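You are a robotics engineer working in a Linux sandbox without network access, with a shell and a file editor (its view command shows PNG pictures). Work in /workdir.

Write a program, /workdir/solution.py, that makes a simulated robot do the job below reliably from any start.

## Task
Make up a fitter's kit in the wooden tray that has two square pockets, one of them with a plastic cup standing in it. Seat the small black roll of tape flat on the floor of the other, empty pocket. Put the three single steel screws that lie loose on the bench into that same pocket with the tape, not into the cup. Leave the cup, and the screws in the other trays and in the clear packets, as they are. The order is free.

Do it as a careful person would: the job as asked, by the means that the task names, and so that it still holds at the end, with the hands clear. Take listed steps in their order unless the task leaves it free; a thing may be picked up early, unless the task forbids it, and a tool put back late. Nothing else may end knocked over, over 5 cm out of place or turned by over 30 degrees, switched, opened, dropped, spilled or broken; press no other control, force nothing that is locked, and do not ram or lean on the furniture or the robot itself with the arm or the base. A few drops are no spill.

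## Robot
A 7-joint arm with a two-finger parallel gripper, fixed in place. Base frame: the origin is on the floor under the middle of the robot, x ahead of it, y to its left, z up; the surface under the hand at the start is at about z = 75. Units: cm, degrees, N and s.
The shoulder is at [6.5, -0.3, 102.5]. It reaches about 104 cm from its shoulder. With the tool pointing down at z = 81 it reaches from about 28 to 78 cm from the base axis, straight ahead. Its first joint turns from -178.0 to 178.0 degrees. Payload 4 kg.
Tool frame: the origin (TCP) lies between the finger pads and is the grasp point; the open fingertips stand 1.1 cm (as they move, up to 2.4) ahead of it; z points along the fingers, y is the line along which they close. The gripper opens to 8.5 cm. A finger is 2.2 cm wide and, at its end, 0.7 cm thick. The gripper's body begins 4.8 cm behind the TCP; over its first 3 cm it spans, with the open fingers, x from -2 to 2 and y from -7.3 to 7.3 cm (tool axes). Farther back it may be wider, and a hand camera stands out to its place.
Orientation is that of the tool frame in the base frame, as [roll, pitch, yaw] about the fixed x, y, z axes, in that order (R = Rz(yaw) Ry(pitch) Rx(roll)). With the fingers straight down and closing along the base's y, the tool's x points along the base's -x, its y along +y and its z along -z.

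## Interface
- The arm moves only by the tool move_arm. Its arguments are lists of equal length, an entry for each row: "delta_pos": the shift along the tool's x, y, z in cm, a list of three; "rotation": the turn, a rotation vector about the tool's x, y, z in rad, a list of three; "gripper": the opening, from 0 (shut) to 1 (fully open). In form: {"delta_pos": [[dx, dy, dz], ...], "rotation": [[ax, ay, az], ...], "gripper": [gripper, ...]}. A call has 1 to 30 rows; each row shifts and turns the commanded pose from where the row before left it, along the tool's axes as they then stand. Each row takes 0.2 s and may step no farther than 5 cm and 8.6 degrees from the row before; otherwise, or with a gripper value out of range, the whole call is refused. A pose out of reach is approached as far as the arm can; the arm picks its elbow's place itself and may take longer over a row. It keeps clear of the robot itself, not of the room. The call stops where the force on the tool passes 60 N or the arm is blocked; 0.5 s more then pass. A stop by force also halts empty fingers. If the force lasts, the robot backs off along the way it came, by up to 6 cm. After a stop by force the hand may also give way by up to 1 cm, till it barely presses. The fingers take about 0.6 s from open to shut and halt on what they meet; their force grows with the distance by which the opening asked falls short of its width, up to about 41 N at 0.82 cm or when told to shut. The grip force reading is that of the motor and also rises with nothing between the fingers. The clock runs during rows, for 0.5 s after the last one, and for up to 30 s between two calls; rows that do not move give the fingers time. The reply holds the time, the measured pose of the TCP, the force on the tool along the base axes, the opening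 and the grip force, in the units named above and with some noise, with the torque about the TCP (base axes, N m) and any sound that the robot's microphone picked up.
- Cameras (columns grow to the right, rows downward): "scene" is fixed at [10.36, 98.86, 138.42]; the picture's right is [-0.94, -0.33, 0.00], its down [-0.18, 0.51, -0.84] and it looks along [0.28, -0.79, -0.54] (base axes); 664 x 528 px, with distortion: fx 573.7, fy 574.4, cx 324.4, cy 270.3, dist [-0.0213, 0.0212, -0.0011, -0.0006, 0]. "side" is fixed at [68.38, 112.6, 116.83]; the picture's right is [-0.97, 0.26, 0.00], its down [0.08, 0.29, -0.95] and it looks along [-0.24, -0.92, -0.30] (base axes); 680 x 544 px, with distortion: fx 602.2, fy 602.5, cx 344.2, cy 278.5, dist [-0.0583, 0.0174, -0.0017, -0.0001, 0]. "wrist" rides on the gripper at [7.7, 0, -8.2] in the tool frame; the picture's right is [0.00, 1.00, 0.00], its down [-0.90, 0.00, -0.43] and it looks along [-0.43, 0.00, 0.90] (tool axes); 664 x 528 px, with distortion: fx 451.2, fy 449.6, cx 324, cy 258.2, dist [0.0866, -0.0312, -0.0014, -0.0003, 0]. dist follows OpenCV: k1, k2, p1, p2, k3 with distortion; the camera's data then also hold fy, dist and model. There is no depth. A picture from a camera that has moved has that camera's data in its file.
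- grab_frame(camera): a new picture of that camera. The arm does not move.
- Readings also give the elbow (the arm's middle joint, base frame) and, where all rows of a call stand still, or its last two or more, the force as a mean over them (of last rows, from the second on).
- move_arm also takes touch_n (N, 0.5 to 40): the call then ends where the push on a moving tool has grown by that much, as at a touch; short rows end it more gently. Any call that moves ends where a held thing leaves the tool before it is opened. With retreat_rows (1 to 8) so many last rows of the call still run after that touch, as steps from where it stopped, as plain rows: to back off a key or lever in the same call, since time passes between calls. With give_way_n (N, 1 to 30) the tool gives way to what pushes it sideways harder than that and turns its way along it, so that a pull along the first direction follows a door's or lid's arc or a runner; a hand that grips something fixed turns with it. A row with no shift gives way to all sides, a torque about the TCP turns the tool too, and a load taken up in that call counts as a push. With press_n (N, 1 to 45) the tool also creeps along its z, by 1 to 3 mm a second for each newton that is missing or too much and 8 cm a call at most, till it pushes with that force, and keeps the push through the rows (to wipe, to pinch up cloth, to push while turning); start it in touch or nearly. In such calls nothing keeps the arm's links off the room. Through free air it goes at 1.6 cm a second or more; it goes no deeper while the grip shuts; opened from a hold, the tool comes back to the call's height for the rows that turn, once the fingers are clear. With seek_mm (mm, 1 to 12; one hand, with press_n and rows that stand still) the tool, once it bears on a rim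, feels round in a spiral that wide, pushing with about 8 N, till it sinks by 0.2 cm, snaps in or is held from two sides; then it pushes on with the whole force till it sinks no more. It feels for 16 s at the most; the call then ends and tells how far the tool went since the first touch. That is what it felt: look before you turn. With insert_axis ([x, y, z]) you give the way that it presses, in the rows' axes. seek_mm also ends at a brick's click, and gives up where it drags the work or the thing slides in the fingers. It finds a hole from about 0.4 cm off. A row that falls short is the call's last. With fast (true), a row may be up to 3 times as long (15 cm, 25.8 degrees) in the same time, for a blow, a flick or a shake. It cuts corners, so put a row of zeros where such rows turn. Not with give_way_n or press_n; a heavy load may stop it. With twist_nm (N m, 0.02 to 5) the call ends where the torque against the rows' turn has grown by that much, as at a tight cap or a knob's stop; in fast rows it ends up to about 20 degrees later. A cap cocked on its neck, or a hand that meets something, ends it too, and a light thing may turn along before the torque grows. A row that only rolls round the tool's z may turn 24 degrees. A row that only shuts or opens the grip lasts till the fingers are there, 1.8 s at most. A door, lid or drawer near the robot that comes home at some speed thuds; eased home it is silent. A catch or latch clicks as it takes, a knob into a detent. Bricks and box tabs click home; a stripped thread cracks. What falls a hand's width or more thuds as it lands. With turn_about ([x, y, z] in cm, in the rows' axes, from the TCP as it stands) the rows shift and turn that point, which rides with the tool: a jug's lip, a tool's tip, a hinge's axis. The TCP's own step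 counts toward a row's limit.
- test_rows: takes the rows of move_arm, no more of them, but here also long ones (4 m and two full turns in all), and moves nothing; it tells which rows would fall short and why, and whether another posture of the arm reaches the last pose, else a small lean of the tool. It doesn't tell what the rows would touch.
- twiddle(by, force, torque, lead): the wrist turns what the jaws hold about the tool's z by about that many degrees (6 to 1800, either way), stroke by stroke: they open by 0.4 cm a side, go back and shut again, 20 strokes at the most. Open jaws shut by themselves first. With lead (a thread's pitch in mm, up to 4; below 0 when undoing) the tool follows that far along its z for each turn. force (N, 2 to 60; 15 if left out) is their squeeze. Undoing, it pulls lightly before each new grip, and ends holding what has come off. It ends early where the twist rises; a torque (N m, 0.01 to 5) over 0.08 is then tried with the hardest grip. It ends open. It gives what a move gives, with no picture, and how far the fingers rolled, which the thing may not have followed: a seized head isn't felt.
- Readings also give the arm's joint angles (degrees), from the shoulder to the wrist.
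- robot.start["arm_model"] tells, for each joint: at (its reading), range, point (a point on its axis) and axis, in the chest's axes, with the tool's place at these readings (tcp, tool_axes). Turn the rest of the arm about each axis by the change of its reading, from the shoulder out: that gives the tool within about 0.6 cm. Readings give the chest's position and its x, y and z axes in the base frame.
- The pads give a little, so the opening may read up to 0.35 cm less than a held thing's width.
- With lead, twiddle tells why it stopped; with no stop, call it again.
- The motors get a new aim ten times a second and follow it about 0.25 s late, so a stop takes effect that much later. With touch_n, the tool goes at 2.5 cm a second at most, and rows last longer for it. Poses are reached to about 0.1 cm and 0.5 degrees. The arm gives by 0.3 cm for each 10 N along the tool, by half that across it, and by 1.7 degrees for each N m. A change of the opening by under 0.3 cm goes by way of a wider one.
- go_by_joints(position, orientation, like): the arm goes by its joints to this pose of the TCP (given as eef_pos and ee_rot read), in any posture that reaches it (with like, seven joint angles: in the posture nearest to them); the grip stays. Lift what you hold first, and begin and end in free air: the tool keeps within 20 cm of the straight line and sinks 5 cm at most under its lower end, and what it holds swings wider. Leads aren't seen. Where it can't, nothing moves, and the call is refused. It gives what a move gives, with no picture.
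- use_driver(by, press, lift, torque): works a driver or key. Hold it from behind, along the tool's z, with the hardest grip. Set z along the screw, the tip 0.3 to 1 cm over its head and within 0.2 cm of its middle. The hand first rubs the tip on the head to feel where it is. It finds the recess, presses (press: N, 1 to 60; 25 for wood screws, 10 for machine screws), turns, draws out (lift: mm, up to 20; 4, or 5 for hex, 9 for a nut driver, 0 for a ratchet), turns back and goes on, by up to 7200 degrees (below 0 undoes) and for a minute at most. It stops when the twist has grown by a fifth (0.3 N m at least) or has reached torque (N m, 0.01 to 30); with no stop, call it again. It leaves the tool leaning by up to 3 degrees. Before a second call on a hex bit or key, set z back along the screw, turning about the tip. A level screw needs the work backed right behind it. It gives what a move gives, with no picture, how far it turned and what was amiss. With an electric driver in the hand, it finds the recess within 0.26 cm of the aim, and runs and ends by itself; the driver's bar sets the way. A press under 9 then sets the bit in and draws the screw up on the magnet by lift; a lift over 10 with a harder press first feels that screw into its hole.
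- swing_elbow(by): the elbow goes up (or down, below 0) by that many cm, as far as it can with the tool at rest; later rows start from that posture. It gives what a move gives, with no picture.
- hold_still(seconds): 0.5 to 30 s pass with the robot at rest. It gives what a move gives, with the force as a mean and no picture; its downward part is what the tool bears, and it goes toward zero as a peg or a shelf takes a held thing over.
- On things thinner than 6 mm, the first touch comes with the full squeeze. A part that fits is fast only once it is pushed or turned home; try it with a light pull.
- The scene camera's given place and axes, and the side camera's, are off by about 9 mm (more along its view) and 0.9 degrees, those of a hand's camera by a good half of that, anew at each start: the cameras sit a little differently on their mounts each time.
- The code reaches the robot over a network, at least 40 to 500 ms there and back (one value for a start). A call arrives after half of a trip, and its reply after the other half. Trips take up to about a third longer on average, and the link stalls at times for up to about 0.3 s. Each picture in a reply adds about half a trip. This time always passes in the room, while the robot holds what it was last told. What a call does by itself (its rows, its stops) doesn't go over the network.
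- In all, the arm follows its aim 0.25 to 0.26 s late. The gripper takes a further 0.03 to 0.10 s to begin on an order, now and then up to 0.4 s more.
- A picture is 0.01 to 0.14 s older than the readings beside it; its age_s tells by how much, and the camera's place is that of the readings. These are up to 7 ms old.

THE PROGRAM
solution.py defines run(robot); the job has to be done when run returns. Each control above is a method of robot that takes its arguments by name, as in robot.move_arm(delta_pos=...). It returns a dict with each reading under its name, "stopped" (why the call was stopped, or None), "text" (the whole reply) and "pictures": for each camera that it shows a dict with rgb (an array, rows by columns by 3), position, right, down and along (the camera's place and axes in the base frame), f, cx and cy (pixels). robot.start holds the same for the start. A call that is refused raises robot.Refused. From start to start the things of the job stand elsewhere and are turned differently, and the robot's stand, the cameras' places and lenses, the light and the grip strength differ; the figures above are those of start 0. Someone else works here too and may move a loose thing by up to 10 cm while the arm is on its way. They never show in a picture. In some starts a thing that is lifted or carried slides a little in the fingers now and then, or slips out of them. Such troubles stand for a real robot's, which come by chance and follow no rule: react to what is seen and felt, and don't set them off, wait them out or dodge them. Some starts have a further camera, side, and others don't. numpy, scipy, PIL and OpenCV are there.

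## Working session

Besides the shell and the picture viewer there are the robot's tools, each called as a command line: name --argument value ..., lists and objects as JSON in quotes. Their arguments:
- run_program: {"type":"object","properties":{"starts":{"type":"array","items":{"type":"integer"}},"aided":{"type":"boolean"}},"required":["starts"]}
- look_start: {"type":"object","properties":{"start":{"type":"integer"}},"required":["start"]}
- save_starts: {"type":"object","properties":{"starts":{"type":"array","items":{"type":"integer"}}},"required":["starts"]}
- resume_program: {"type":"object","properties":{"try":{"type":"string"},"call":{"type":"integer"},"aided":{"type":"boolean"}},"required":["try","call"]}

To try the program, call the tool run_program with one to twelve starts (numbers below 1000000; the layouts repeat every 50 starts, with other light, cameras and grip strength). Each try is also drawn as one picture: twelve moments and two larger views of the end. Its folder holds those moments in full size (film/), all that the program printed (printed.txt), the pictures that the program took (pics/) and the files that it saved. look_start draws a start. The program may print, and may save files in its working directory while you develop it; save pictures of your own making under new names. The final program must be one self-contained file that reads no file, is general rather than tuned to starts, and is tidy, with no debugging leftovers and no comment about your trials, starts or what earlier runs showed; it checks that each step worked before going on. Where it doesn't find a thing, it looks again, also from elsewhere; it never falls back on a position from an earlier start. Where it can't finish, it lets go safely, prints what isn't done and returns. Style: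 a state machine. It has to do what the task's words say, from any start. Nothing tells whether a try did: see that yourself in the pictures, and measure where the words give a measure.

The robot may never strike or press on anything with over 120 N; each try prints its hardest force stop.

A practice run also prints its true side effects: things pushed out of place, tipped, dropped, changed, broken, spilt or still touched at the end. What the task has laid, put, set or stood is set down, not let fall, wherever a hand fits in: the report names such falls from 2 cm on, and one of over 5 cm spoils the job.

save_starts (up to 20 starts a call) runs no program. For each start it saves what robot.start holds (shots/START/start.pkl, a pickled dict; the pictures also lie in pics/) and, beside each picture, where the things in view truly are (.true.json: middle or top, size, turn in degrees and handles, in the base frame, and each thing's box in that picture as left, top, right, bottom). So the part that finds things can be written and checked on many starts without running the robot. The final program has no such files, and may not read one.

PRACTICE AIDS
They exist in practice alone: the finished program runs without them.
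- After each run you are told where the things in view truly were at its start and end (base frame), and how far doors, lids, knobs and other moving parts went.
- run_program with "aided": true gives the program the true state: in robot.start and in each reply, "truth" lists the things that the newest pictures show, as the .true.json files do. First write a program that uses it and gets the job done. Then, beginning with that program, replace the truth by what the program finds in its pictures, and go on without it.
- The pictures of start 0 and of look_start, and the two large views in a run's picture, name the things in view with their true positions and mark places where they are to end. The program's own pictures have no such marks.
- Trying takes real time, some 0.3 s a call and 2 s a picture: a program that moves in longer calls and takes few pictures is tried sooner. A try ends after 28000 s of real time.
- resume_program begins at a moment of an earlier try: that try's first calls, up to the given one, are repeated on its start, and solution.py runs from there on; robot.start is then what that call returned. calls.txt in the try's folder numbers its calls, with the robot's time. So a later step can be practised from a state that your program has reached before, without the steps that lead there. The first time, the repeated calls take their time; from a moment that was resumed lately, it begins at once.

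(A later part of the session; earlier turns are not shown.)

run_program --starts '[747,748,727,712,702,706,715,721,733,739,741,744]'

```text
start 747: the program ran to its end; ended at 270 s after 111 calls; force stops 0; side effects: none; picture: runs/043_start747/film.png
truly, at the start (base frame, cm): black insulating tape middle [40.7, 31.4, 75.9], turned -82.0 degrees; screw middle [35.4, 39.1, 75.2], turned 147.0 degrees; screw middle [29.9, 44.0, 75.2], turned 101.0 degrees; screw middle [23.3, 29.9, 75.2], turned 58.0 degrees; spare phone middle [31.4, 18.2, 75.5], turned -82.0 degrees; blanking plate middle [45.4, 22.4, 76.8], turned 180.0 degrees; earbud case lid middle [39.9, 8.2, 77.4], turned to -0.0 degrees (shut 0.0, open 100.0)
truly, at the end (base frame, cm): black insulating tape middle [80.2, 7.2, 76.6], turned -114.0 degrees; divided wooden tray near part top [81.5, 7.6, 75.7], turned 12.0 degrees; screw middle [83.5, 8.0, 75.9], turned 102.0 degrees; screw middle [84.7, 8.0, 75.9], turned 101.0 degrees; screw middle [84.1, 8.0, 75.9], turned -79.0 degrees; divided wooden tray middle [85.8, 8.5, 77.9], turned 12.0 degrees; plastic cup middle [90.4, 9.4, 79.5], turned -90.0 degrees; screw tray middle [79.8, 22.7, 77.9], turned -29.0 degrees; oil bottle cap middle [62.4, 10.5, 76.6], turned 111.0 degrees; clear wrapper middle [66.0, 19.4, 75.6], its own corners [[62.2, 19.5, 75.6], [66.6, 15.7, 76.4], [69.8, 19.1, 75.3], [65.3, 23.0, 76.2]], 100% lying open; small oil bottle middle [60.3, 9.6, 76.5], turned 111.0 degrees; blanking plate middle [98.3, 12.4, 76.5], turned 32.0 degrees; pink string middle [62.2, 14.1, 75.4]; blanking plate middle [100.5, 5.8, 76.1], turned 149.0 degrees; blanking plate middle [100.4, 10.3, 75.5], turned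 8.0 degrees; blanking plate middle [102.4, 8.2, 76.5], turned -32.0 degrees
truly, parts that move: earbud case lid turns from 0 (shut) to 100 (open) degrees: -0 at the start, -0 to -0 on the way, -0 at the end; piano switch rocker turns from 0 (shut) to 10 (open) degrees: 0 at the start, 0 to 0 on the way, 0 at the end; piano switch rocker turns from 0 (shut) to 10 (open) degrees: 0 at the start, 0 to 0 on the way, 0 at the end; piano switch rocker turns from 0 (shut) to 10 (open) degrees: 0 at the start, 0 to 0 on the way, 0 at the end; piano switch rocker turns from 0 (shut) to 10 (open) degrees: -0 at the start, -0 to -0 on the way, -0 at the end; piano switch rocker turns from 0 (shut) to 10 (open) degrees: -0 at the start, -0 to -0 on the way, -0 at the end

start 748: the program ran to its end; ended at 277 s after 141 calls; force stops 0; side effects: none; picture: runs/043_start748/film.png
truly, at the start (base frame, cm): black insulating tape middle [33.3, 46.7, 75.9], turned -99.0 degrees; screw middle [37.6, 48.2, 75.2], turned -96.0 degrees; screw middle [23.2, 43.5, 75.2], turned 66.0 degrees; screw middle [44.4, 30.9, 75.2], turned -80.0 degrees; earbud case lid middle [39.9, 13.2, 77.4], turned to -0.0 degrees (shut 0.0, open 100.0); earbud case middle [39.9, 13.4, 76.0], turned -42.0 degrees; green bottle cap middle [49.1, 21.2, 76.2], turned -90.0 degrees; black phone middle [49.9, 10.1, 75.9], turned -71.0 degrees; blanking plate middle [51.8, 28.5, 78.2], turned -97.0 degrees; blanking plate middle [50.6, 25.0, 76.5], turned -180.0 degrees; blanking plate middle [45.4, 27.4, 76.8], turned 180.0 degrees; fennel sachet middle [50.5, 21.1, 75.4], its own corners [[46.4, 24.6, 75.4], [46.4, 17.6, 75.4], [54.5, 17.6, 75.4], [54.5, 24.6, 75.4]],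 100% lying open; blanking plate middle [50.3, 27.7, 76.6], turned 37.0 degrees; small oil bottle middle [60.3, 14.7, 76.5], turned 111.0 degrees; blanking plate middle [57.6, 26.1, 77.4], turned 152.0 degrees; spare phone middle [31.4, 23.2, 75.5], turned -82.0 degrees
truly, at the end (base frame, cm): black insulating tape middle [80.0, 12.7, 76.6], turned -148.0 degrees; divided wooden tray near part top [81.4, 12.9, 75.7], turned 10.0 degrees; screw middle [84.0, 13.5, 75.9], turned -83.0 degrees; screw middle [83.5, 13.6, 75.9], turned -89.0 degrees; screw middle [83.0, 13.6, 75.9], turned -93.0 degrees; divided wooden tray middle [85.6, 13.7, 77.9], turned 10.0 degrees; plastic cup middle [90.3, 14.6, 79.5], turned -91.0 degrees; screw tray middle [79.8, 27.7, 77.9], turned -29.0 degrees; oil bottle cap middle [62.4, 15.5, 76.6], turned 111.0 degrees; clear wrapper middle [65.9, 24.4, 75.6], its own corners [[62.2, 24.5, 75.6], [66.6, 20.7, 76.4], [69.8, 24.1, 75.3], [65.3, 28.1, 76.2]], 100% lying open; blanking plate middle [98.3, 17.4, 76.5], turned 32.0 degrees; small oil bottle middle [60.3, 14.7, 76.5], turned 111.0 degrees; pink string middle [62.2, 19.1, 75.4]; blanking plate middle [100.5, 10.8, 76.1], turned 149.0 degrees; blanking plate middle [100.4, 15.3, 75.5], turned 8.0 degrees; piano switch rocker middle [72.5, 34.2, 76.6], turned to -0.0 degrees (shut 0.0, open 10.0)
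truly, parts that move: earbud case lid turns from 0 (shut) to 100 (open) degrees: -0 at the start, -0 to -0 on the way, -0 at the end; piano switch rocker turns from 0 (shut) to 10 (open) degrees: 0 at the start, 0 to 0 on the way, -0 at the end; piano switch rocker turns from 0 (shut) to 10 (open) degrees: 0 at the start, 0 to 0 on the way, 0 at the end; piano switch rocker turns from 0 (shut) to 10 (open) degrees: 0 at the start, 0 to 0 on the way, 0 at the end

start 727: the program ran to its end; ended at 289 s after 155 calls; force stops 0; side effects: none; picture: runs/043_start727/film.png
truly, at the start (base frame, cm): black insulating tape middle [27.1, 50.0, 75.9], turned -52.0 degrees; divided wooden tray near part top [81.5, 12.7, 75.7], turned 11.0 degrees; screw middle [30.0, 61.9, 75.2], turned 16.0 degrees; screw middle [30.0, 58.6, 75.2], turned 180.0 degrees; screw middle [36.3, 30.1, 75.2], turned 129.0 degrees; spare phone middle [31.4, 23.2, 75.5], turned -82.0 degrees
truly, at the end (base frame, cm): black insulating tape middle [80.1, 12.3, 76.6], turned -99.0 degrees; divided wooden tray near part top [81.5, 12.6, 75.7], turned 11.0 degrees; screw middle [83.2, 13.1, 75.9], turned -83.0 degrees; screw middle [84.3, 13.1, 75.9], turned 99.0 degrees; screw middle [83.8, 13.2, 75.9], turned 109.0 degrees; divided wooden tray middle [85.8, 13.5, 77.9], turned 11.0 degrees; plastic cup middle [90.4, 14.4, 79.5], turned -90.0 degrees; screw tray middle [79.8, 27.7, 77.9], turned -29.0 degrees; oil bottle cap middle [62.4, 15.5, 76.6], turned 111.0 degrees; clear wrapper middle [66.0, 24.4, 75.6], its own corners [[62.2, 24.5, 75.6], [66.6, 20.7, 76.4], [69.8, 24.1, 75.3], [65.3, 28.0, 76.2]], 100% lying open; blanking plate middle [98.3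, 17.4, 76.5], turned 32.0 degrees; small oil bottle middle [60.3, 14.6, 76.5], turned 111.0 degrees; pink string middle [62.2, 19.1, 75.4]; blanking plate middle [100.5, 10.8, 76.1], turned 149.0 degrees; blanking plate middle [100.4, 15.3, 75.5], turned 8.0 degrees; piano switch rocker middle [72.5, 34.2, 76.6], turned to -0.0 degrees (shut 0.0, open 10.0)
truly, parts that move: piano switch rocker turns from 0 (shut) to 10 (open) degrees: 0 at the start, 0 to 0 on the way, -0 at the end; piano switch rocker turns from 0 (shut) to 10 (open) degrees: 0 at the start, 0 to 0 on the way, 0 at the end; piano switch rocker turns from 0 (shut) to 10 (open) degrees: 0 at the start, 0 to 0 on the way, 0 at the end; earbud case lid turns from 0 (shut) to 100 (open) degrees: -0 at the start, -0 to -0 on the way, -0 at the end

start 712: the program ran to its end; ended at 259 s after 120 calls; force stops 0; side effects: none; picture: runs/043_start712/film.png
truly, at the start (base frame, cm): black insulating tape middle [42.7, 33.9, 75.9], turned -133.0 degrees; screw middle [29.9, 57.4, 75.2], turned -44.0 degrees; screw middle [43.3, 64.2, 75.2], turned 3.0 degrees; screw middle [30.9, 48.9, 75.2], turned -122.0 degrees; earbud case lid middle [39.9, 13.2, 77.4], turned to -0.0 degrees (shut 0.0, open 100.0); black phone middle [49.9, 10.1, 75.9], turned -71.0 degrees; earbud case middle [39.9, 13.4, 76.0], turned -42.0 degrees; jute sacking middle [52.4, -9.4, 76.0], its own corners [[32.2, 13.5, 75.3], [41.9, -39.6, 75.2], [74.9, -33.6, 75.4], [64.6, 17.4, 75.4]], 70% lying open; green bottle cap middle [49.1, 21.2, 76.2], turned -90.0 degrees; small oil bottle middle [60.3, 14.7, 76.5], turned 111.0 degrees; fennel sachet middle [50.5, 21.1, 75.4], its own corners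 [[46.4, 24.6, 75.4], [46.4, 17.6, 75.4], [54.5, 17.6, 75.4], [54.5, 24.6, 75.4]], 100% lying open; oil bottle cap middle [62.4, 15.5, 76.6], turned 111.0 degrees; blanking plate middle [50.6, 25.0, 76.5], turned -180.0 degrees; blanking plate middle [45.4, 27.4, 76.8], turned 180.0 degrees; spare phone middle [31.4, 23.2, 75.5], turned -82.0 degrees; blanking plate middle [51.8, 28.5, 78.2], turned -97.0 degrees
truly, at the end (base frame, cm): black insulating tape middle [80.1, 12.4, 76.6], turned -169.0 degrees; divided wooden tray near part top [81.4, 12.8, 75.7], turned 11.0 degrees; screw middle [84.6, 13.6, 75.9], turned -84.0 degrees; screw middle [83.2, 13.4, 75.9], turned -89.0 degrees; screw middle [84.1, 13.3, 75.9], turned 101.0 degrees; divided wooden tray middle [85.6, 13.6, 77.9], turned 11.0 degrees; plastic cup middle [90.3, 14.5, 79.5], turned -90.0 degrees; screw tray middle [79.8, 27.7, 77.9], turned -29.0 degrees; oil bottle cap middle [62.4, 15.5, 76.6], turned 111.0 degrees; clear wrapper middle [65.9, 24.4, 75.6], its own corners [[62.2, 24.5, 75.6], [66.6, 20.7, 76.4], [69.8, 24.1, 75.3], [65.3, 28.1, 76.2]], 100% lying open; blanking plate middle [98.3, 17.4, 76.5], turned 32.0 degrees; small oil bottle middle [60.3, 14.7, 76.5], turned 111.0 degrees; pink string middle [62.2, 19.1, 75.4]; blanking plate middle [100.5, 10.8, 76.1], turned 149.0 degrees; blanking plate middle [100.4, 15.3, 75.5], turned 8.0 degrees; blanking plate middle [102.4, 13.2, 76.5], turned -32.0 degrees
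truly, parts that move: earbud case lid turns from 0 (shut) to 100 (open) degrees: -0 at the start, -0 to -0 on the way, -0 at the end; piano switch rocker turns from 0 (shut) to 10 (open) degrees: 0 at the start, 0 to 0 on the way, 0 at the end; piano switch rocker turns from 0 (shut) to 10 (open) degrees: 0 at the start, 0 to 0 on the way, 0 at the end; piano switch rocker turns from 0 (shut) to 10 (open) degrees: -0 at the start, -0 to -0 on the way, 0 at the end; piano switch rocker turns from 0 (shut) to 10 (open) degrees: -0 at the start, -0 to -0 on the way, -0 at the end; piano switch rocker turns from 0 (shut) to 10 (open) degrees: -0 at the start, -0 to -0 on the way, -0 at the end; piano switch rocker turns from 0 (shut) to 10 (open) degrees: 0 at the start, 0 to 0 on the way, 0 at the end

start 702: the program ran to its end; ended at 333 s after 171 calls; force stops 0; side effects: none; picture: runs/043_start702/film.png
truly, at the start (base frame, cm): black insulating tape middle [41.1, 60.2, 75.9], turned -136.0 degrees; divided wooden tray near part top [86.5, 17.7, 75.7], turned 11.0 degrees; screw middle [40.7, 66.5, 75.2], turned 170.0 degrees; screw middle [42.7, 78.2, 75.2], turned 117.0 degrees; screw middle [43.2, 53.7, 75.2], turned 90.0 degrees; spare phone middle [36.4, 28.2, 75.5], turned -82.0 degrees; blanking plate middle [50.4, 32.4, 76.8], turned 180.0 degrees; earbud case lid middle [44.9, 18.2, 77.4], turned to -0.0 degrees (shut 0.0, open 100.0); earbud case middle [44.9, 18.3, 76.0], turned -42.0 degrees
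truly, at the end (base frame, cm): black insulating tape middle [84.9, 17.2, 76.6], turned -165.0 degrees; divided wooden tray near part top [86.4, 17.7, 75.7], turned 11.0 degrees; screw middle [88.9, 18.1, 75.9], turned 104.0 degrees; screw middle [89.4, 18.3, 75.9], turned 94.0 degrees; screw middle [88.4, 18.0, 75.9], turned 115.0 degrees; divided wooden tray middle [90.6, 18.5, 77.9], turned 11.0 degrees; plastic cup middle [95.3, 19.4, 79.5], turned -90.0 degrees; screw tray middle [84.8, 32.7, 77.9], turned -29.0 degrees; oil bottle cap middle [67.4, 20.5, 76.6], turned 111.0 degrees; clear wrapper middle [71.0, 29.4, 75.6], its own corners [[67.2, 29.5, 75.6], [71.6, 25.7, 76.4], [74.8, 29.1, 75.3], [70.3, 33.0, 76.2]], 100% lying open; small oil bottle middle [65.3, 19.6, 76.5], turned 111.0 degrees; pink string middle [67.2, 24.1, 75.4]; blanking plate middle [103.3, 22.4, 76.5], turned 32.0 degrees; blanking plate middle [105.5, 15.8, 76.1], turned 149.0 degrees; blanking plate middle [105.4, 20.3, 75.5], turned 8.0 degrees; piano switch rocker middle [77.5, 39.2, 76.6], turned to -0.0 degrees (shut 0.0, open 10.0)
truly, parts that move: earbud case lid turns from 0 (shut) to 100 (open) degrees: -0 at the start, -0 to -0 on the way, -0 at the end; piano switch rocker turns from 0 (shut) to 10 (open) degrees: 0 at the start, 0 to 0 on the way, -0 at the end; piano switch rocker turns from 0 (shut) to 10 (open) degrees: 0 at the start, 0 to 0 on the way, 0 at the end; piano switch rocker turns from 0 (shut) to 10 (open) degrees: 0 at the start, 0 to 0 on the way, 0 at the end; piano switch rocker turns from 0 (shut) to 10 (open) degrees: 0 at the start, 0 to 0 on the way, 0 at the end

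start 706: the program ran to its end; ended at 214 s after 112 calls; force stops 0; side effects: none; picture: runs/043_start706/film.png
truly, at the start (base frame, cm): black insulating tape middle [28.7, 55.8, 75.9], turned 37.0 degrees; divided wooden tray near part top [81.5, 17.7, 75.7], turned 11.0 degrees; screw middle [39.4, 53.9, 75.2], turned -136.0 degrees; screw middle [35.0, 36.2, 75.2], turned -173.0 degrees; screw middle [38.5, 38.4, 75.2], turned -87.0 degrees; earbud case lid middle [39.9, 18.2, 77.4], turned to -0.0 degrees (shut 0.0, open 100.0); blanking plate middle [45.4, 32.4, 76.8], turned 180.0 degrees; spare phone middle [31.4, 28.2, 75.5], turned -82.0 degrees; earbud case middle [39.9, 18.3, 76.0], turned -42.0 degrees; blanking plate middle [51.8, 33.5, 78.2], turned -97.0 degrees; green bottle cap middle [49.1, 26.2, 76.2], turned -90.0 degrees; blanking plate middle [50.6, 30.0, 76.5], turned -180.0 degrees; blanking plate middle [50.3, 32.7, 76.6], turned 37.0 degrees; fennel sachet middle [50.5, 26.1, 75.4], its own corners [[46.4, 29.6, 75.4], [46.4, 22.6, 75.4], [54.5, 22.6, 75.4], [54.5, 29.6, 75.4]], 100% lying open; blanking plate middle [54.2, 33.9, 76.4], turned -97.0 degrees; black phone middle [49.9, 15.1, 75.9], turned -71.0 degrees
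truly, at the end (base frame, cm): black insulating tape middle [80.1, 17.6, 76.6], turned -23.0 degrees; divided wooden tray near part top [81.4, 17.8, 75.7], turned 11.0 degrees; screw middle [83.9, 18.5, 75.9], turned 100.0 degrees; screw middle [83.1, 17.9, 75.9], turned 116.0 degrees; screw middle [84.4, 18.5, 75.9], turned -68.0 degrees; divided wooden tray middle [85.6, 18.6, 77.9], turned 11.0 degrees; plastic cup middle [90.3, 19.5, 79.5], turned -90.0 degrees; screw tray middle [79.8, 32.7, 77.9], turned -29.0 degrees; oil bottle cap middle [62.4, 20.5, 76.6], turned 111.0 degrees; clear wrapper middle [66.0, 29.4, 75.6], its own corners [[62.2, 29.5, 75.6], [66.6, 25.7, 76.4], [69.8, 29.1, 75.3], [65.3, 33.0, 76.2]], 100% lying open; blanking plate middle [98.3, 22.4, 76.5], turned 32.0 degrees; small oil bottle middle [60.3, 19.6, 76.5], turned 111.0 degrees; pink string middle [62.2, 24.1, 75.4]; blanking plate middle [100.5, 15.8, 76.1], turned 149.0 degrees; blanking plate middle [100.4, 20.3, 75.5], turned 8.0 degrees; piano switch rocker middle [72.5, 39.2, 76.6], turned to -0.0 degrees (shut 0.0, open 10.0)
truly, parts that move: earbud case lid turns from 0 (shut) to 100 (open) degrees: -0 at the start, -0 to -0 on the way, -0 at the end; piano switch rocker turns from 0 (shut) to 10 (open) degrees: 0 at the start, 0 to 0 on the way, -0 at the end

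start 715: the program ran to its end; ended at 213 s after 111 calls; force stops 0; side effects: none; picture: runs/043_start715/film.png
truly, at the start (base frame, cm): black insulating tape middle [31.1, 55.2, 75.9], turned 95.0 degrees; screw middle [25.9, 60.6, 75.2], turned 139.0 degrees; screw middle [34.6, 32.5, 75.2], turned 76.0 degrees; screw middle [37.2, 49.0, 75.2], turned 76.0 degrees; spare phone middle [31.4, 23.2, 75.5], turned -82.0 degrees
truly, at the end (base frame, cm): black insulating tape middle [80.1, 12.5, 76.6], turned 42.0 degrees; divided wooden tray near part top [81.5, 12.8, 75.7], turned 11.0 degrees; screw middle [83.8, 13.3, 75.9], turned 113.0 degrees; screw middle [84.4, 13.0, 76.3], turned 98.0 degrees; screw middle [84.3, 13.3, 75.9], turned 104.0 degrees; divided wooden tray middle [85.8, 13.6, 77.9], turned 11.0 degrees; plastic cup middle [90.4, 14.5, 79.5], turned -90.0 degrees; screw tray middle [79.8, 27.7, 77.9], turned -29.0 degrees; oil bottle cap middle [62.4, 15.5, 76.6], turned 111.0 degrees; clear wrapper middle [65.9, 24.4, 75.6], its own corners [[62.2, 24.5, 75.6], [66.6, 20.7, 76.4], [69.8, 24.1, 75.3], [65.3, 28.1, 76.2]], 100% lying open; blanking plate middle [98.3, 17.4, 76.5], turned 32.0 degrees; small oil bottle middle [60.3, 14.7, 76.5], turned 111.0 degrees; pink string middle [62.2, 19.1, 75.4]; blanking plate middle [100.5, 10.8, 76.1], turned 149.0 degrees; blanking plate middle [100.4, 15.3, 75.5], turned 8.0 degrees; piano switch rocker middle [72.5, 34.2, 76.6], turned to -0.0 degrees (shut 0.0, open 10.0)
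truly, parts that move: piano switch rocker turns from 0 (shut) to 10 (open) degrees: 0 at the start, 0 to 0 on the way, 0 at the end; piano switch rocker turns from 0 (shut) to 10 (open) degrees: 0 at the start, 0 to 0 on the way, 0 at the end; earbud case lid turns from 0 (shut) to 100 (open) degrees: -0 at the start, -0 to -0 on the way, -0 at the end; piano switch rocker turns from 0 (shut) to 10 (open) degrees: -0 at the start, -0 to -0 on the way, -0 at the end

start 721: the program ran to its end; ended at 250 s after 135 calls; force stops 0; side effects: none; picture: runs/043_start721/film.png
truly, at the start (base frame, cm): black insulating tape middle [25.6, 41.4, 75.9], turned 12.0 degrees; divided wooden tray near part top [81.5, 12.7, 75.7], turned 11.0 degrees; screw middle [43.5, 48.1, 75.2], turned 89.0 degrees; screw middle [46.4, 48.8, 75.2], turned 110.0 degrees; screw middle [40.3, 33.6, 75.2], turned -1.0 degrees; spare phone middle [31.4, 23.2, 75.5], turned -82.0 degrees; blanking plate middle [45.4, 27.4, 76.8], turned 180.0 degrees; blanking plate middle [51.8, 28.5, 78.2], turned -97.0 degrees; blanking plate middle [50.3, 27.7, 76.6], turned 37.0 degrees; blanking plate middle [50.6, 25.0, 76.5], turned -180.0 degrees; earbud case lid middle [39.9, 13.2, 77.4], turned to -0.0 degrees (shut 0.0, open 100.0); green bottle cap middle [49.1, 21.2, 76.2], turned -90.0 degrees; earbud case middle [39.9, 13.4, 76.0], turned -42.0 degrees; blanking plate middle [54.2, 28.9, 76.4], turned -96.0 degrees; fennel sachet middle [50.5, 21.1, 75.4], its own corners [[46.4, 24.6, 75.4], [46.4, 17.6, 75.4], [54.5, 17.6, 75.4], [54.5, 24.6, 75.4]], 100% lying open; blanking plate middle [57.6, 26.1, 77.4], turned 152.0 degrees
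truly, at the end (base frame, cm): black insulating tape middle [79.8, 13.0, 76.6], turned -27.0 degrees; divided wooden tray near part top [81.3, 13.3, 75.7], turned 10.0 degrees; screw middle [84.4, 13.9, 75.9], turned 97.0 degrees; screw middle [83.9, 13.8, 75.9], turned 106.0 degrees; screw middle [83.4, 13.7, 75.9], turned -73.0 degrees; divided wooden tray middle [85.6, 14.0, 77.9], turned 10.0 degrees; plastic cup middle [90.3, 14.8, 79.5], turned -92.0 degrees; screw tray middle [79.8, 27.7, 77.9], turned -29.0 degrees; oil bottle cap middle [62.4, 15.5, 76.6], turned 111.0 degrees; clear wrapper middle [65.9, 24.4, 75.6], its own corners [[62.2, 24.5, 75.6], [66.6, 20.7, 76.4], [69.8, 24.1, 75.3], [65.3, 28.1, 76.2]], 100% lying open; blanking plate middle [98.3, 17.4, 76.5], turned 32.0 degrees; pink string middle [62.2, 19.1, 75.4]; small oil bottle middle [60.3, 14.7, 76.5], turned 111.0 degrees; blanking plate middle [100.5, 10.8, 76.1], turned 149.0 degrees; blanking plate middle [100.4, 15.3, 75.5], turned 8.0 degrees; piano switch rocker middle [72.5, 34.2, 76.6], turned to -0.0 degrees (shut 0.0, open 10.0)
truly, parts that move: earbud case lid turns from 0 (shut) to 100 (open) degrees: -0 at the start, -0 to -0 on the way, -0 at the end; piano switch rocker turns from 0 (shut) to 10 (open) degrees: 0 at the start, 0 to 0 on the way, -0 at the end

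start 733: the program ran to its end; ended at 269 s after 130 calls; force stops 0; side effects: none; picture: runs/043_start733/film.png
truly, at the start (base frame, cm): black insulating tape middle [38.9, 48.0, 75.9], turned -17.0 degrees; screw middle [35.4, 60.6, 75.2], turned -86.0 degrees; screw middle [39.3, 66.6, 75.2], turned 38.0 degrees; screw middle [44.9, 48.5, 75.2], turned 17.0 degrees; blanking plate middle [45.4, 27.4, 76.8], turned 180.0 degrees; blanking plate middle [51.8, 28.5, 78.2], turned -97.0 degrees; spare phone middle [31.4, 23.2, 75.5], turned -82.0 degrees; blanking plate middle [50.3, 27.7, 76.6], turned 37.0 degrees; blanking plate middle [50.6, 25.0, 76.5], turned -180.0 degrees; green bottle cap middle [49.1, 21.2, 76.2], turned -90.0 degrees; blanking plate middle [54.2, 28.9, 76.4], turned -97.0 degrees; earbud case lid middle [39.9, 13.2, 77.4], turned to -0.0 degrees (shut 0.0, open 100.0); fennel sachet middle [50.5, 21.1, 75.4], its own corners [[46.4, 24.6, 75.4], [46.4, 17.6, 75.4], [54.5, 17.6, 75.4], [54.5, 24.6, 75.4]], 100% lying open; earbud case middle [39.9, 13.3, 76.0], turned -42.0 degrees; blanking plate middle [57.6, 26.1, 77.4], turned 152.0 degrees; socket insert middle [57.1, 27.2, 76.0], turned 7.0 degrees
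truly, at the end (base frame, cm): black insulating tape middle [80.0, 11.9, 76.6], turned -60.0 degrees; divided wooden tray near part top [81.5, 12.4, 75.7], turned 12.0 degrees; screw middle [83.9, 12.8, 75.9], turned -80.0 degrees; screw middle [83.4, 12.1, 75.9], turned 109.0 degrees; screw middle [84.3, 13.1, 75.9], turned -70.0 degrees; divided wooden tray middle [85.7, 13.3, 77.9], turned 12.0 degrees; plastic cup middle [90.3, 14.3, 79.5], turned -89.0 degrees; screw tray middle [79.8, 27.7, 77.9], turned -29.0 degrees; oil bottle cap middle [62.4, 15.5, 76.6], turned 111.0 degrees; blanking plate middle [98.3, 17.4, 76.5], turned 32.0 degrees; clear wrapper middle [66.0, 24.4, 75.6], its own corners [[62.2, 24.5, 75.6], [66.6, 20.7, 76.4], [69.8, 24.1, 75.3], [65.3, 28.0, 76.2]], 100% lying open; small oil bottle middle [60.3, 14.6, 76.5], turned 111.0 degrees; pink string middle [62.2, 19.1, 75.4]; blanking plate middle [100.5, 10.8, 76.1], turned 149.0 degrees; blanking plate middle [100.4, 15.3, 75.5], turned 8.0 degrees; blanking plate middle [102.4, 13.2, 76.5], turned -32.0 degrees
truly, parts that move: earbud case lid turns from 0 (shut) to 100 (open) degrees: -0 at the start, -0 to -0 on the way, -0 at the end; piano switch rocker turns from 0 (shut) to 10 (open) degrees: 0 at the start, 0 to 0 on the way, 0 at the end; piano switch rocker turns from 0 (shut) to 10 (open) degrees: 0 at the start, 0 to 0 on the way, 0 at the end; piano switch rocker turns from 0 (shut) to 10 (open) degrees: -0 at the start, -0 to -0 on the way, 0 at the end

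start 739: the program ran to its end; ended at 216 s after 111 calls; force stops 0; side effects: none; picture: runs/043_start739/film.png
truly, at the start (base frame, cm): black insulating tape middle [44.6, 52.7, 75.9], turned -67.0 degrees; divided wooden tray near part top [81.5, 12.7, 75.7], turned 11.0 degrees; screw middle [33.2, 50.5, 75.2], turned -142.0 degrees; screw middle [39.2, 54.8, 75.2], turned 171.0 degrees; screw middle [35.5, 57.3, 75.2], turned -102.0 degrees; spare phone middle [31.4, 23.2, 75.5], turned -82.0 degrees; blanking plate middle [45.4, 27.4, 76.8], turned 180.0 degrees; blanking plate middle [51.8, 28.5, 78.2], turned -97.0 degrees; blanking plate middle [50.3, 27.7, 76.6], turned 37.0 degrees; earbud case lid middle [39.9, 13.2, 77.4], turned to -0.0 degrees (shut 0.0, open 100.0)
truly, at the end (base frame, cm): black insulating tape middle [80.0, 12.7, 76.6], turned -110.0 degrees; divided wooden tray near part top [81.4, 12.8, 75.7], turned 11.0 degrees; screw middle [84.4, 13.3, 75.9], turned 98.0 degrees; screw middle [83.1, 13.2, 75.9], turned 94.0 degrees; screw middle [83.8, 13.3, 75.9], turned -83.0 degrees; divided wooden tray middle [85.7, 13.6, 77.9], turned 11.0 degrees; plastic cup middle [90.3, 14.6, 79.5], turned -91.0 degrees; screw tray middle [79.8, 27.7, 77.9], turned -29.0 degrees; oil bottle cap middle [62.4, 15.5, 76.6], turned 111.0 degrees; clear wrapper middle [66.0, 24.4, 75.6], its own corners [[62.2, 24.5, 75.6], [66.6, 20.7, 76.4], [69.8, 24.1, 75.3], [65.3, 28.0, 76.2]], 100% lying open; small oil bottle middle [60.3, 14.6, 76.5], turned 111.0 degrees; pink string middle [62.2, 19.1, 75.4]; blanking plate middle [98.3, 17.4, 76.5], turned 32.0 degrees; blanking plate middle [100.5, 10.8, 76.1], turned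 149.0 degrees; blanking plate middle [100.4, 15.3, 75.5], turned 8.0 degrees; piano switch middle [71.5, 34.3, 76.4], turned -94.0 degrees
truly, parts that move: earbud case lid turns from 0 (shut) to 100 (open) degrees: -0 at the start, -0 to -0 on the way, -0 at the end; piano switch rocker turns from 0 (shut) to 10 (open) degrees: 0 at the start, 0 to 0 on the way, 0 at the end

start 741: the program ran to its end; ended at 229 s after 120 calls; force stops 0; side effects: none; picture: runs/043_start741/film.png
truly, at the start (base frame, cm): black insulating tape middle [39.7, 51.9, 75.9], turned -9.0 degrees; screw middle [43.5, 64.5, 75.2], turned 122.0 degrees; screw middle [31.4, 61.6, 75.2], turned -50.0 degrees; screw middle [41.8, 60.2, 75.2], turned -140.0 degrees; spare phone middle [31.4, 28.2, 75.5], turned -82.0 degrees
truly, at the end (base frame, cm): black insulating tape middle [80.0, 17.7, 76.6], turned -59.0 degrees; divided wooden tray near part top [81.4, 17.9, 75.7], turned 10.0 degrees; screw middle [84.3, 18.4, 75.9], turned 103.0 degrees; screw middle [83.7, 18.4, 75.9], turned -69.0 degrees; screw middle [83.2, 18.2, 75.9], turned 113.0 degrees; divided wooden tray middle [85.6, 18.7, 77.9], turned 10.0 degrees; plastic cup middle [90.3, 19.6, 79.5], turned -91.0 degrees; screw tray middle [79.8, 32.7, 77.9], turned -29.0 degrees; oil bottle cap middle [62.4, 20.5, 76.6], turned 111.0 degrees; clear wrapper middle [66.0, 29.4, 75.6], its own corners [[62.2, 29.5, 75.6], [66.6, 25.7, 76.4], [69.8, 29.1, 75.3], [65.3, 33.0, 76.2]], 100% lying open; small oil bottle middle [60.3, 19.6, 76.5], turned 111.0 degrees; blanking plate middle [98.3, 22.4, 76.5], turned 32.0 degrees; pink string middle [62.2, 24.1, 75.4]; blanking plate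 middle [100.5, 15.8, 76.1], turned 149.0 degrees; blanking plate middle [100.4, 20.3, 75.5], turned 8.0 degrees; piano switch rocker middle [72.5, 39.2, 76.6], turned to -0.0 degrees (shut 0.0, open 10.0)
truly, parts that move: piano switch rocker turns from 0 (shut) to 10 (open) degrees: 0 at the start, 0 to 0 on the way, -0 at the end; earbud case lid turns from 0 (shut) to 100 (open) degrees: -0 at the start, -0 to -0 on the way, -0 at the end; piano switch rocker turns from 0 (shut) to 10 (open) degrees: 0 at the start, 0 to 0 on the way, 0 at the end; piano switch rocker turns from 0 (shut) to 10 (open) degrees: 0 at the start, 0 to 0 on the way, 0 at the end

start 744: the program ran to its end; ended at 273 s after 133 calls; force stops 0; side effects: none; picture: runs/043_start744/film.png
truly, at the start (base frame, cm): black insulating tape middle [46.1, 40.1, 75.9], turned -78.0 degrees; divided wooden tray near part top [86.5, 12.7, 75.7], turned 11.0 degrees; screw middle [36.2, 65.3, 75.2], turned 69.0 degrees; screw middle [42.8, 60.9, 75.2], turned -169.0 degrees; screw middle [37.5, 47.0, 75.2], turned 157.0 degrees; spare phone middle [36.4, 23.2, 75.5], turned -82.0 degrees; blanking plate middle [50.4, 27.4, 76.8], turned 180.0 degrees; earbud case lid middle [44.9, 13.2, 77.4], turned to -0.0 degrees (shut 0.0, open 100.0); blanking plate middle [56.8, 28.5, 78.2], turned -97.0 degrees; blanking plate middle [55.3, 27.7, 76.6], turned 37.0 degrees; earbud case middle [44.9, 13.4, 76.0], turned -42.0 degrees; blanking plate middle [55.6, 25.0, 76.5], turned -180.0 degrees; green bottle cap middle [54.1, 21.2, 76.2], turned -90.0 degrees; fennel sachet middle [55.5, 21.1, 75.4], its own corners [[51.4, 24.6, 75.4], [51.4, 17.6, 75.4], [59.5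, 17.6, 75.4], [59.5, 24.6, 75.4]], 100% lying open; blanking plate middle [59.2, 28.9, 76.4], turned -96.0 degrees; blanking plate middle [62.6, 26.1, 77.4], turned 152.0 degrees
truly, at the end (base frame, cm): black insulating tape middle [84.8, 12.4, 76.6], turned -111.0 degrees; divided wooden tray near part top [86.3, 12.8, 75.7], turned 11.0 degrees; screw middle [89.1, 13.5, 75.9], turned -80.0 degrees; screw middle [88.7, 13.2, 75.9], turned 98.0 degrees; screw middle [88.2, 13.1, 75.9], turned 107.0 degrees; divided wooden tray middle [90.6, 13.6, 77.9], turned 11.0 degrees; plastic cup middle [95.2, 14.6, 79.5], turned -90.0 degrees; screw tray middle [84.8, 27.7, 77.9], turned -29.0 degrees; oil bottle cap middle [67.4, 15.5, 76.6], turned 111.0 degrees; clear wrapper middle [70.9, 24.4, 75.6], its own corners [[67.2, 24.5, 75.6], [71.6, 20.7, 76.4], [74.8, 24.1, 75.3], [70.3, 28.1, 76.2]], 100% lying open; small oil bottle middle [65.3, 14.7, 76.5], turned 111.0 degrees; pink string middle [67.2, 19.1, 75.4]; blanking plate middle [103.3, 17.4, 76.5], turned 32.0 degrees; blanking plate middle [105.5, 10.8, 76.1], turned 149.0 degrees; blanking plate middle [105.4, 15.3, 75.5], turned 8.0 degrees; piano switch middle [76.5, 34.3, 76.4], turned -94.0 degrees
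truly, parts that move: earbud case lid turns from 0 (shut) to 100 (open) degrees: -0 at the start, -0 to -0 on the way, -0 at the end; piano switch rocker turns from 0 (shut) to 10 (open) degrees: -0 at the start, -0 to -0 on the way, 0 at the end; piano switch rocker turns from 0 (shut) to 10 (open) degrees: 0 at the start, 0 to 0 on the way, 0 at the end; piano switch rocker turns from 0 (shut) to 10 (open) degrees: 0 at the start, 0 to 0 on the way, 0 at the end; piano switch rocker turns from 0 (shut) to 10 (open) degrees: 0 at the start, 0 to 0 on the way, 0 at the end
```

```bash
cd /workdir; for d in runs/043_*; do echo "== $d: $(cat $d/printed.txt | head -5)"; done; ls runs/043_start702; sed -n 1,12p runs/043_start702/calls.txt | cut -c1-220; for d in runs/043_*; do echo "$d joints=$(grep -c go_by_joints $d/calls.txt) left=$(grep -c -i 'left the' $d/calls.txt) frames=$(grep -c grab_frame $d/calls.txt) press=$(grep -c press_n $d/calls.txt)"; done
```

```text
== runs/043_start702: 
== runs/043_start706: 
== runs/043_start712: 
== runs/043_start715: 
== runs/043_start721: 
== runs/043_start727: 
== runs/043_start733: 
== runs/043_start739: 
== runs/043_start741: 
== runs/043_start744: 
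== runs/043_start747: 
== runs/043_start748: 
calls.txt
film
film.png
pics
printed.txt
solution.py
1 5.9 s go_by_joints
2 6.9 s move_arm
3 8.4 s hold_still
4 8.6 s grab_frame
5 11.0 s move_arm
6 12.5 s hold_still
7 12.7 s grab_frame
8 15.0 s move_arm
9 16.5 s hold_still
10 16.8 s grab_frame
11 20.1 s move_arm
12 21.6 s hold_still
runs/043_start702 joints=1 left=0 frames=25 press=0
runs/043_start706 joints=1 left=0 frames=19 press=0
runs/043_start712 joints=1 left=0 frames=20 press=0
runs/043_start715 joints=1 left=0 frames=19 press=0
runs/043_start721 joints=1 left=0 frames=21 press=0
runs/043_start727 joints=2 left=0 frames=29 press=0
runs/043_start733 joints=1 left=0 frames=21 press=0
runs/043_start739 joints=1 left=0 frames=19 press=0
runs/043_start741 joints=1 left=0 frames=20 press=0
runs/043_start744 joints=1 left=0 frames=21 press=0
runs/043_start747 joints=1 left=0 frames=19 press=0
runs/043_start748 joints=1 left=0 frames=22 press=0
```

View /workdir/runs/043_start702/film.png

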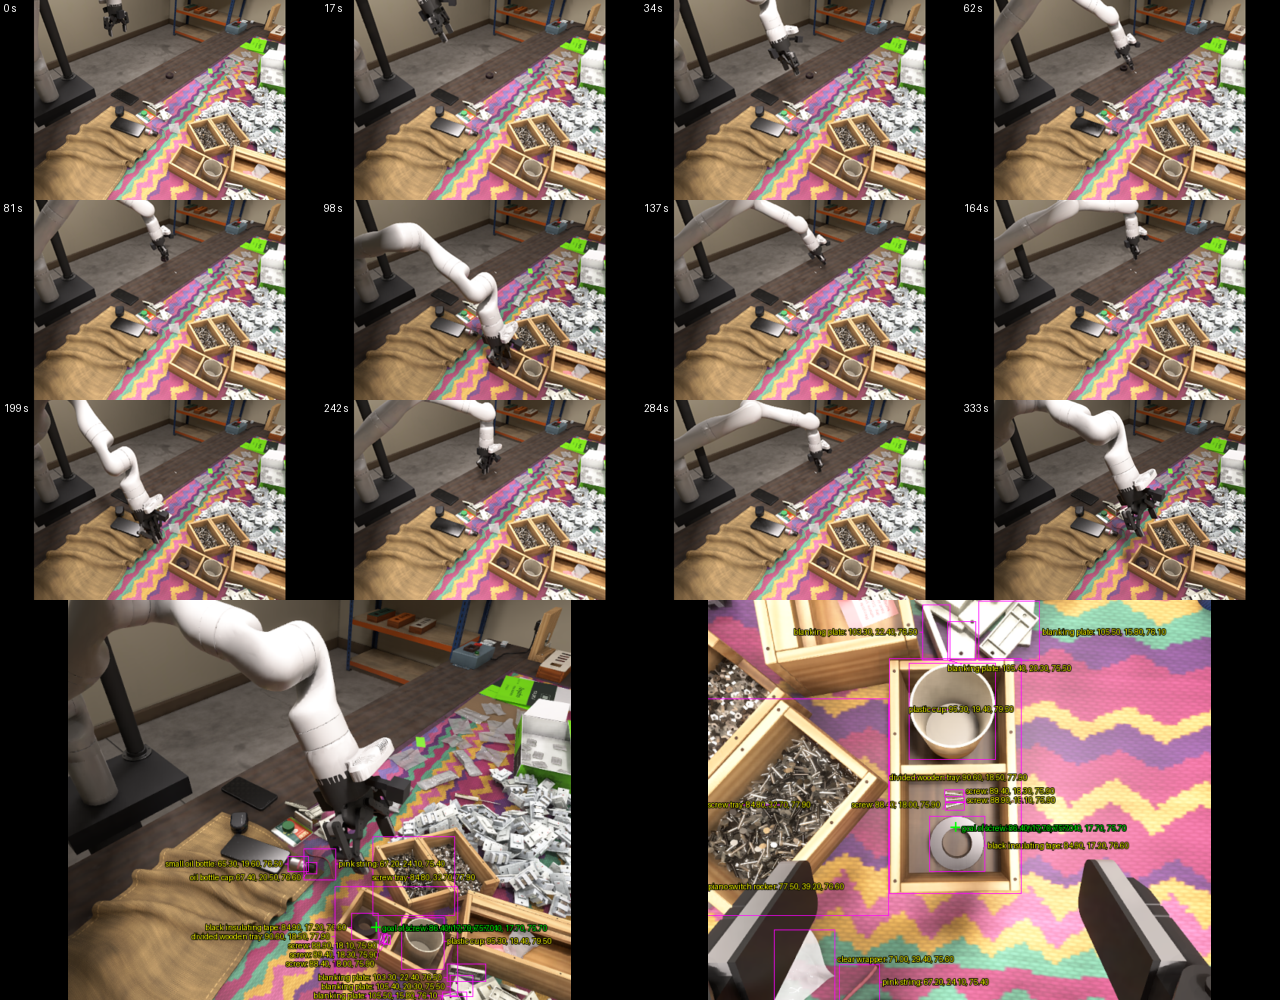

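```bash
cd /workdir; cat > tmp/seq.py <<'E'
import sys, glob, cv2, numpy as np, os
def sheet(starts, run, out, first=7, w=166, h=132, cols=12):
    rows=[]
    for s in starts:
        fs=sorted(glob.glob(f'runs/{run}_start{s}/pics/*wrist.png'))
        calls=[l.split() for l in open(f'runs/{run}_start{s}/calls.txt')]
        grabs=[int(c[0]) for c in calls if c[-1]=='grab_frame']
        print(s, len(fs), [os.path.basename(f)[:3] for f in fs][:3], grabs[first:])
        fs=fs[-len(grabs):][first:]
        ims=[]
        for f,g in zip(fs,grabs[first:]):
            im=cv2.resize(cv2.imread(f),(w,h),interpolation=cv2.INTER_AREA)
            cv2.putText(im,f'{s}:{g}',(2,12),0,0.42,(0,255,255),1)
            ims.append(im)
        while len(ims)%cols: ims.append(np.zeros((h,w,3),np.uint8))
        for i in range(0,len(ims),cols): rows.append(np.hstack(ims[i:i+cols]))
    cv2.imwrite(out,np.vstack(rows))
if __name__=='__main__':
    sheet(sys.argv[3:], sys.argv[1], sys.argv[2], w=190,h=151,cols=8)
E
python tmp/seq.py 043 tmp/seq_a.png 727 748; python tmp/seq.py 043 tmp/seq_b.png 721 733 744; ls runs/043_start727/pics | head
```

```text
727 30 ['000', '005', '009'] [25, 34, 39, 42, 45, 48, 51, 54, 57, 60, 70, 79, 82, 93, 101, 104, 115, 123, 126, 135, 146, 154]
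748 23 ['000', '005', '009'] [25, 35, 44, 47, 58, 66, 69, 78, 88, 97, 110, 118, 121, 132, 140]
721 22 ['000', '005', '009'] [25, 35, 44, 47, 58, 66, 69, 79, 88, 101, 109, 112, 123, 134]
733 22 ['000', '005', '009'] [25, 35, 44, 47, 58, 66, 69, 78, 87, 98, 106, 109, 120, 129]
744 22 ['000', '005', '009'] [25, 35, 44, 47, 56, 67, 76, 79, 90, 101, 104, 113, 124, 132]
000_scene.json
000_scene.png
000_side.json
000_side.png
000_wrist.json
000_wrist.png
005_wrist.json
005_wrist.png
009_wrist.json
009_wrist.png
```

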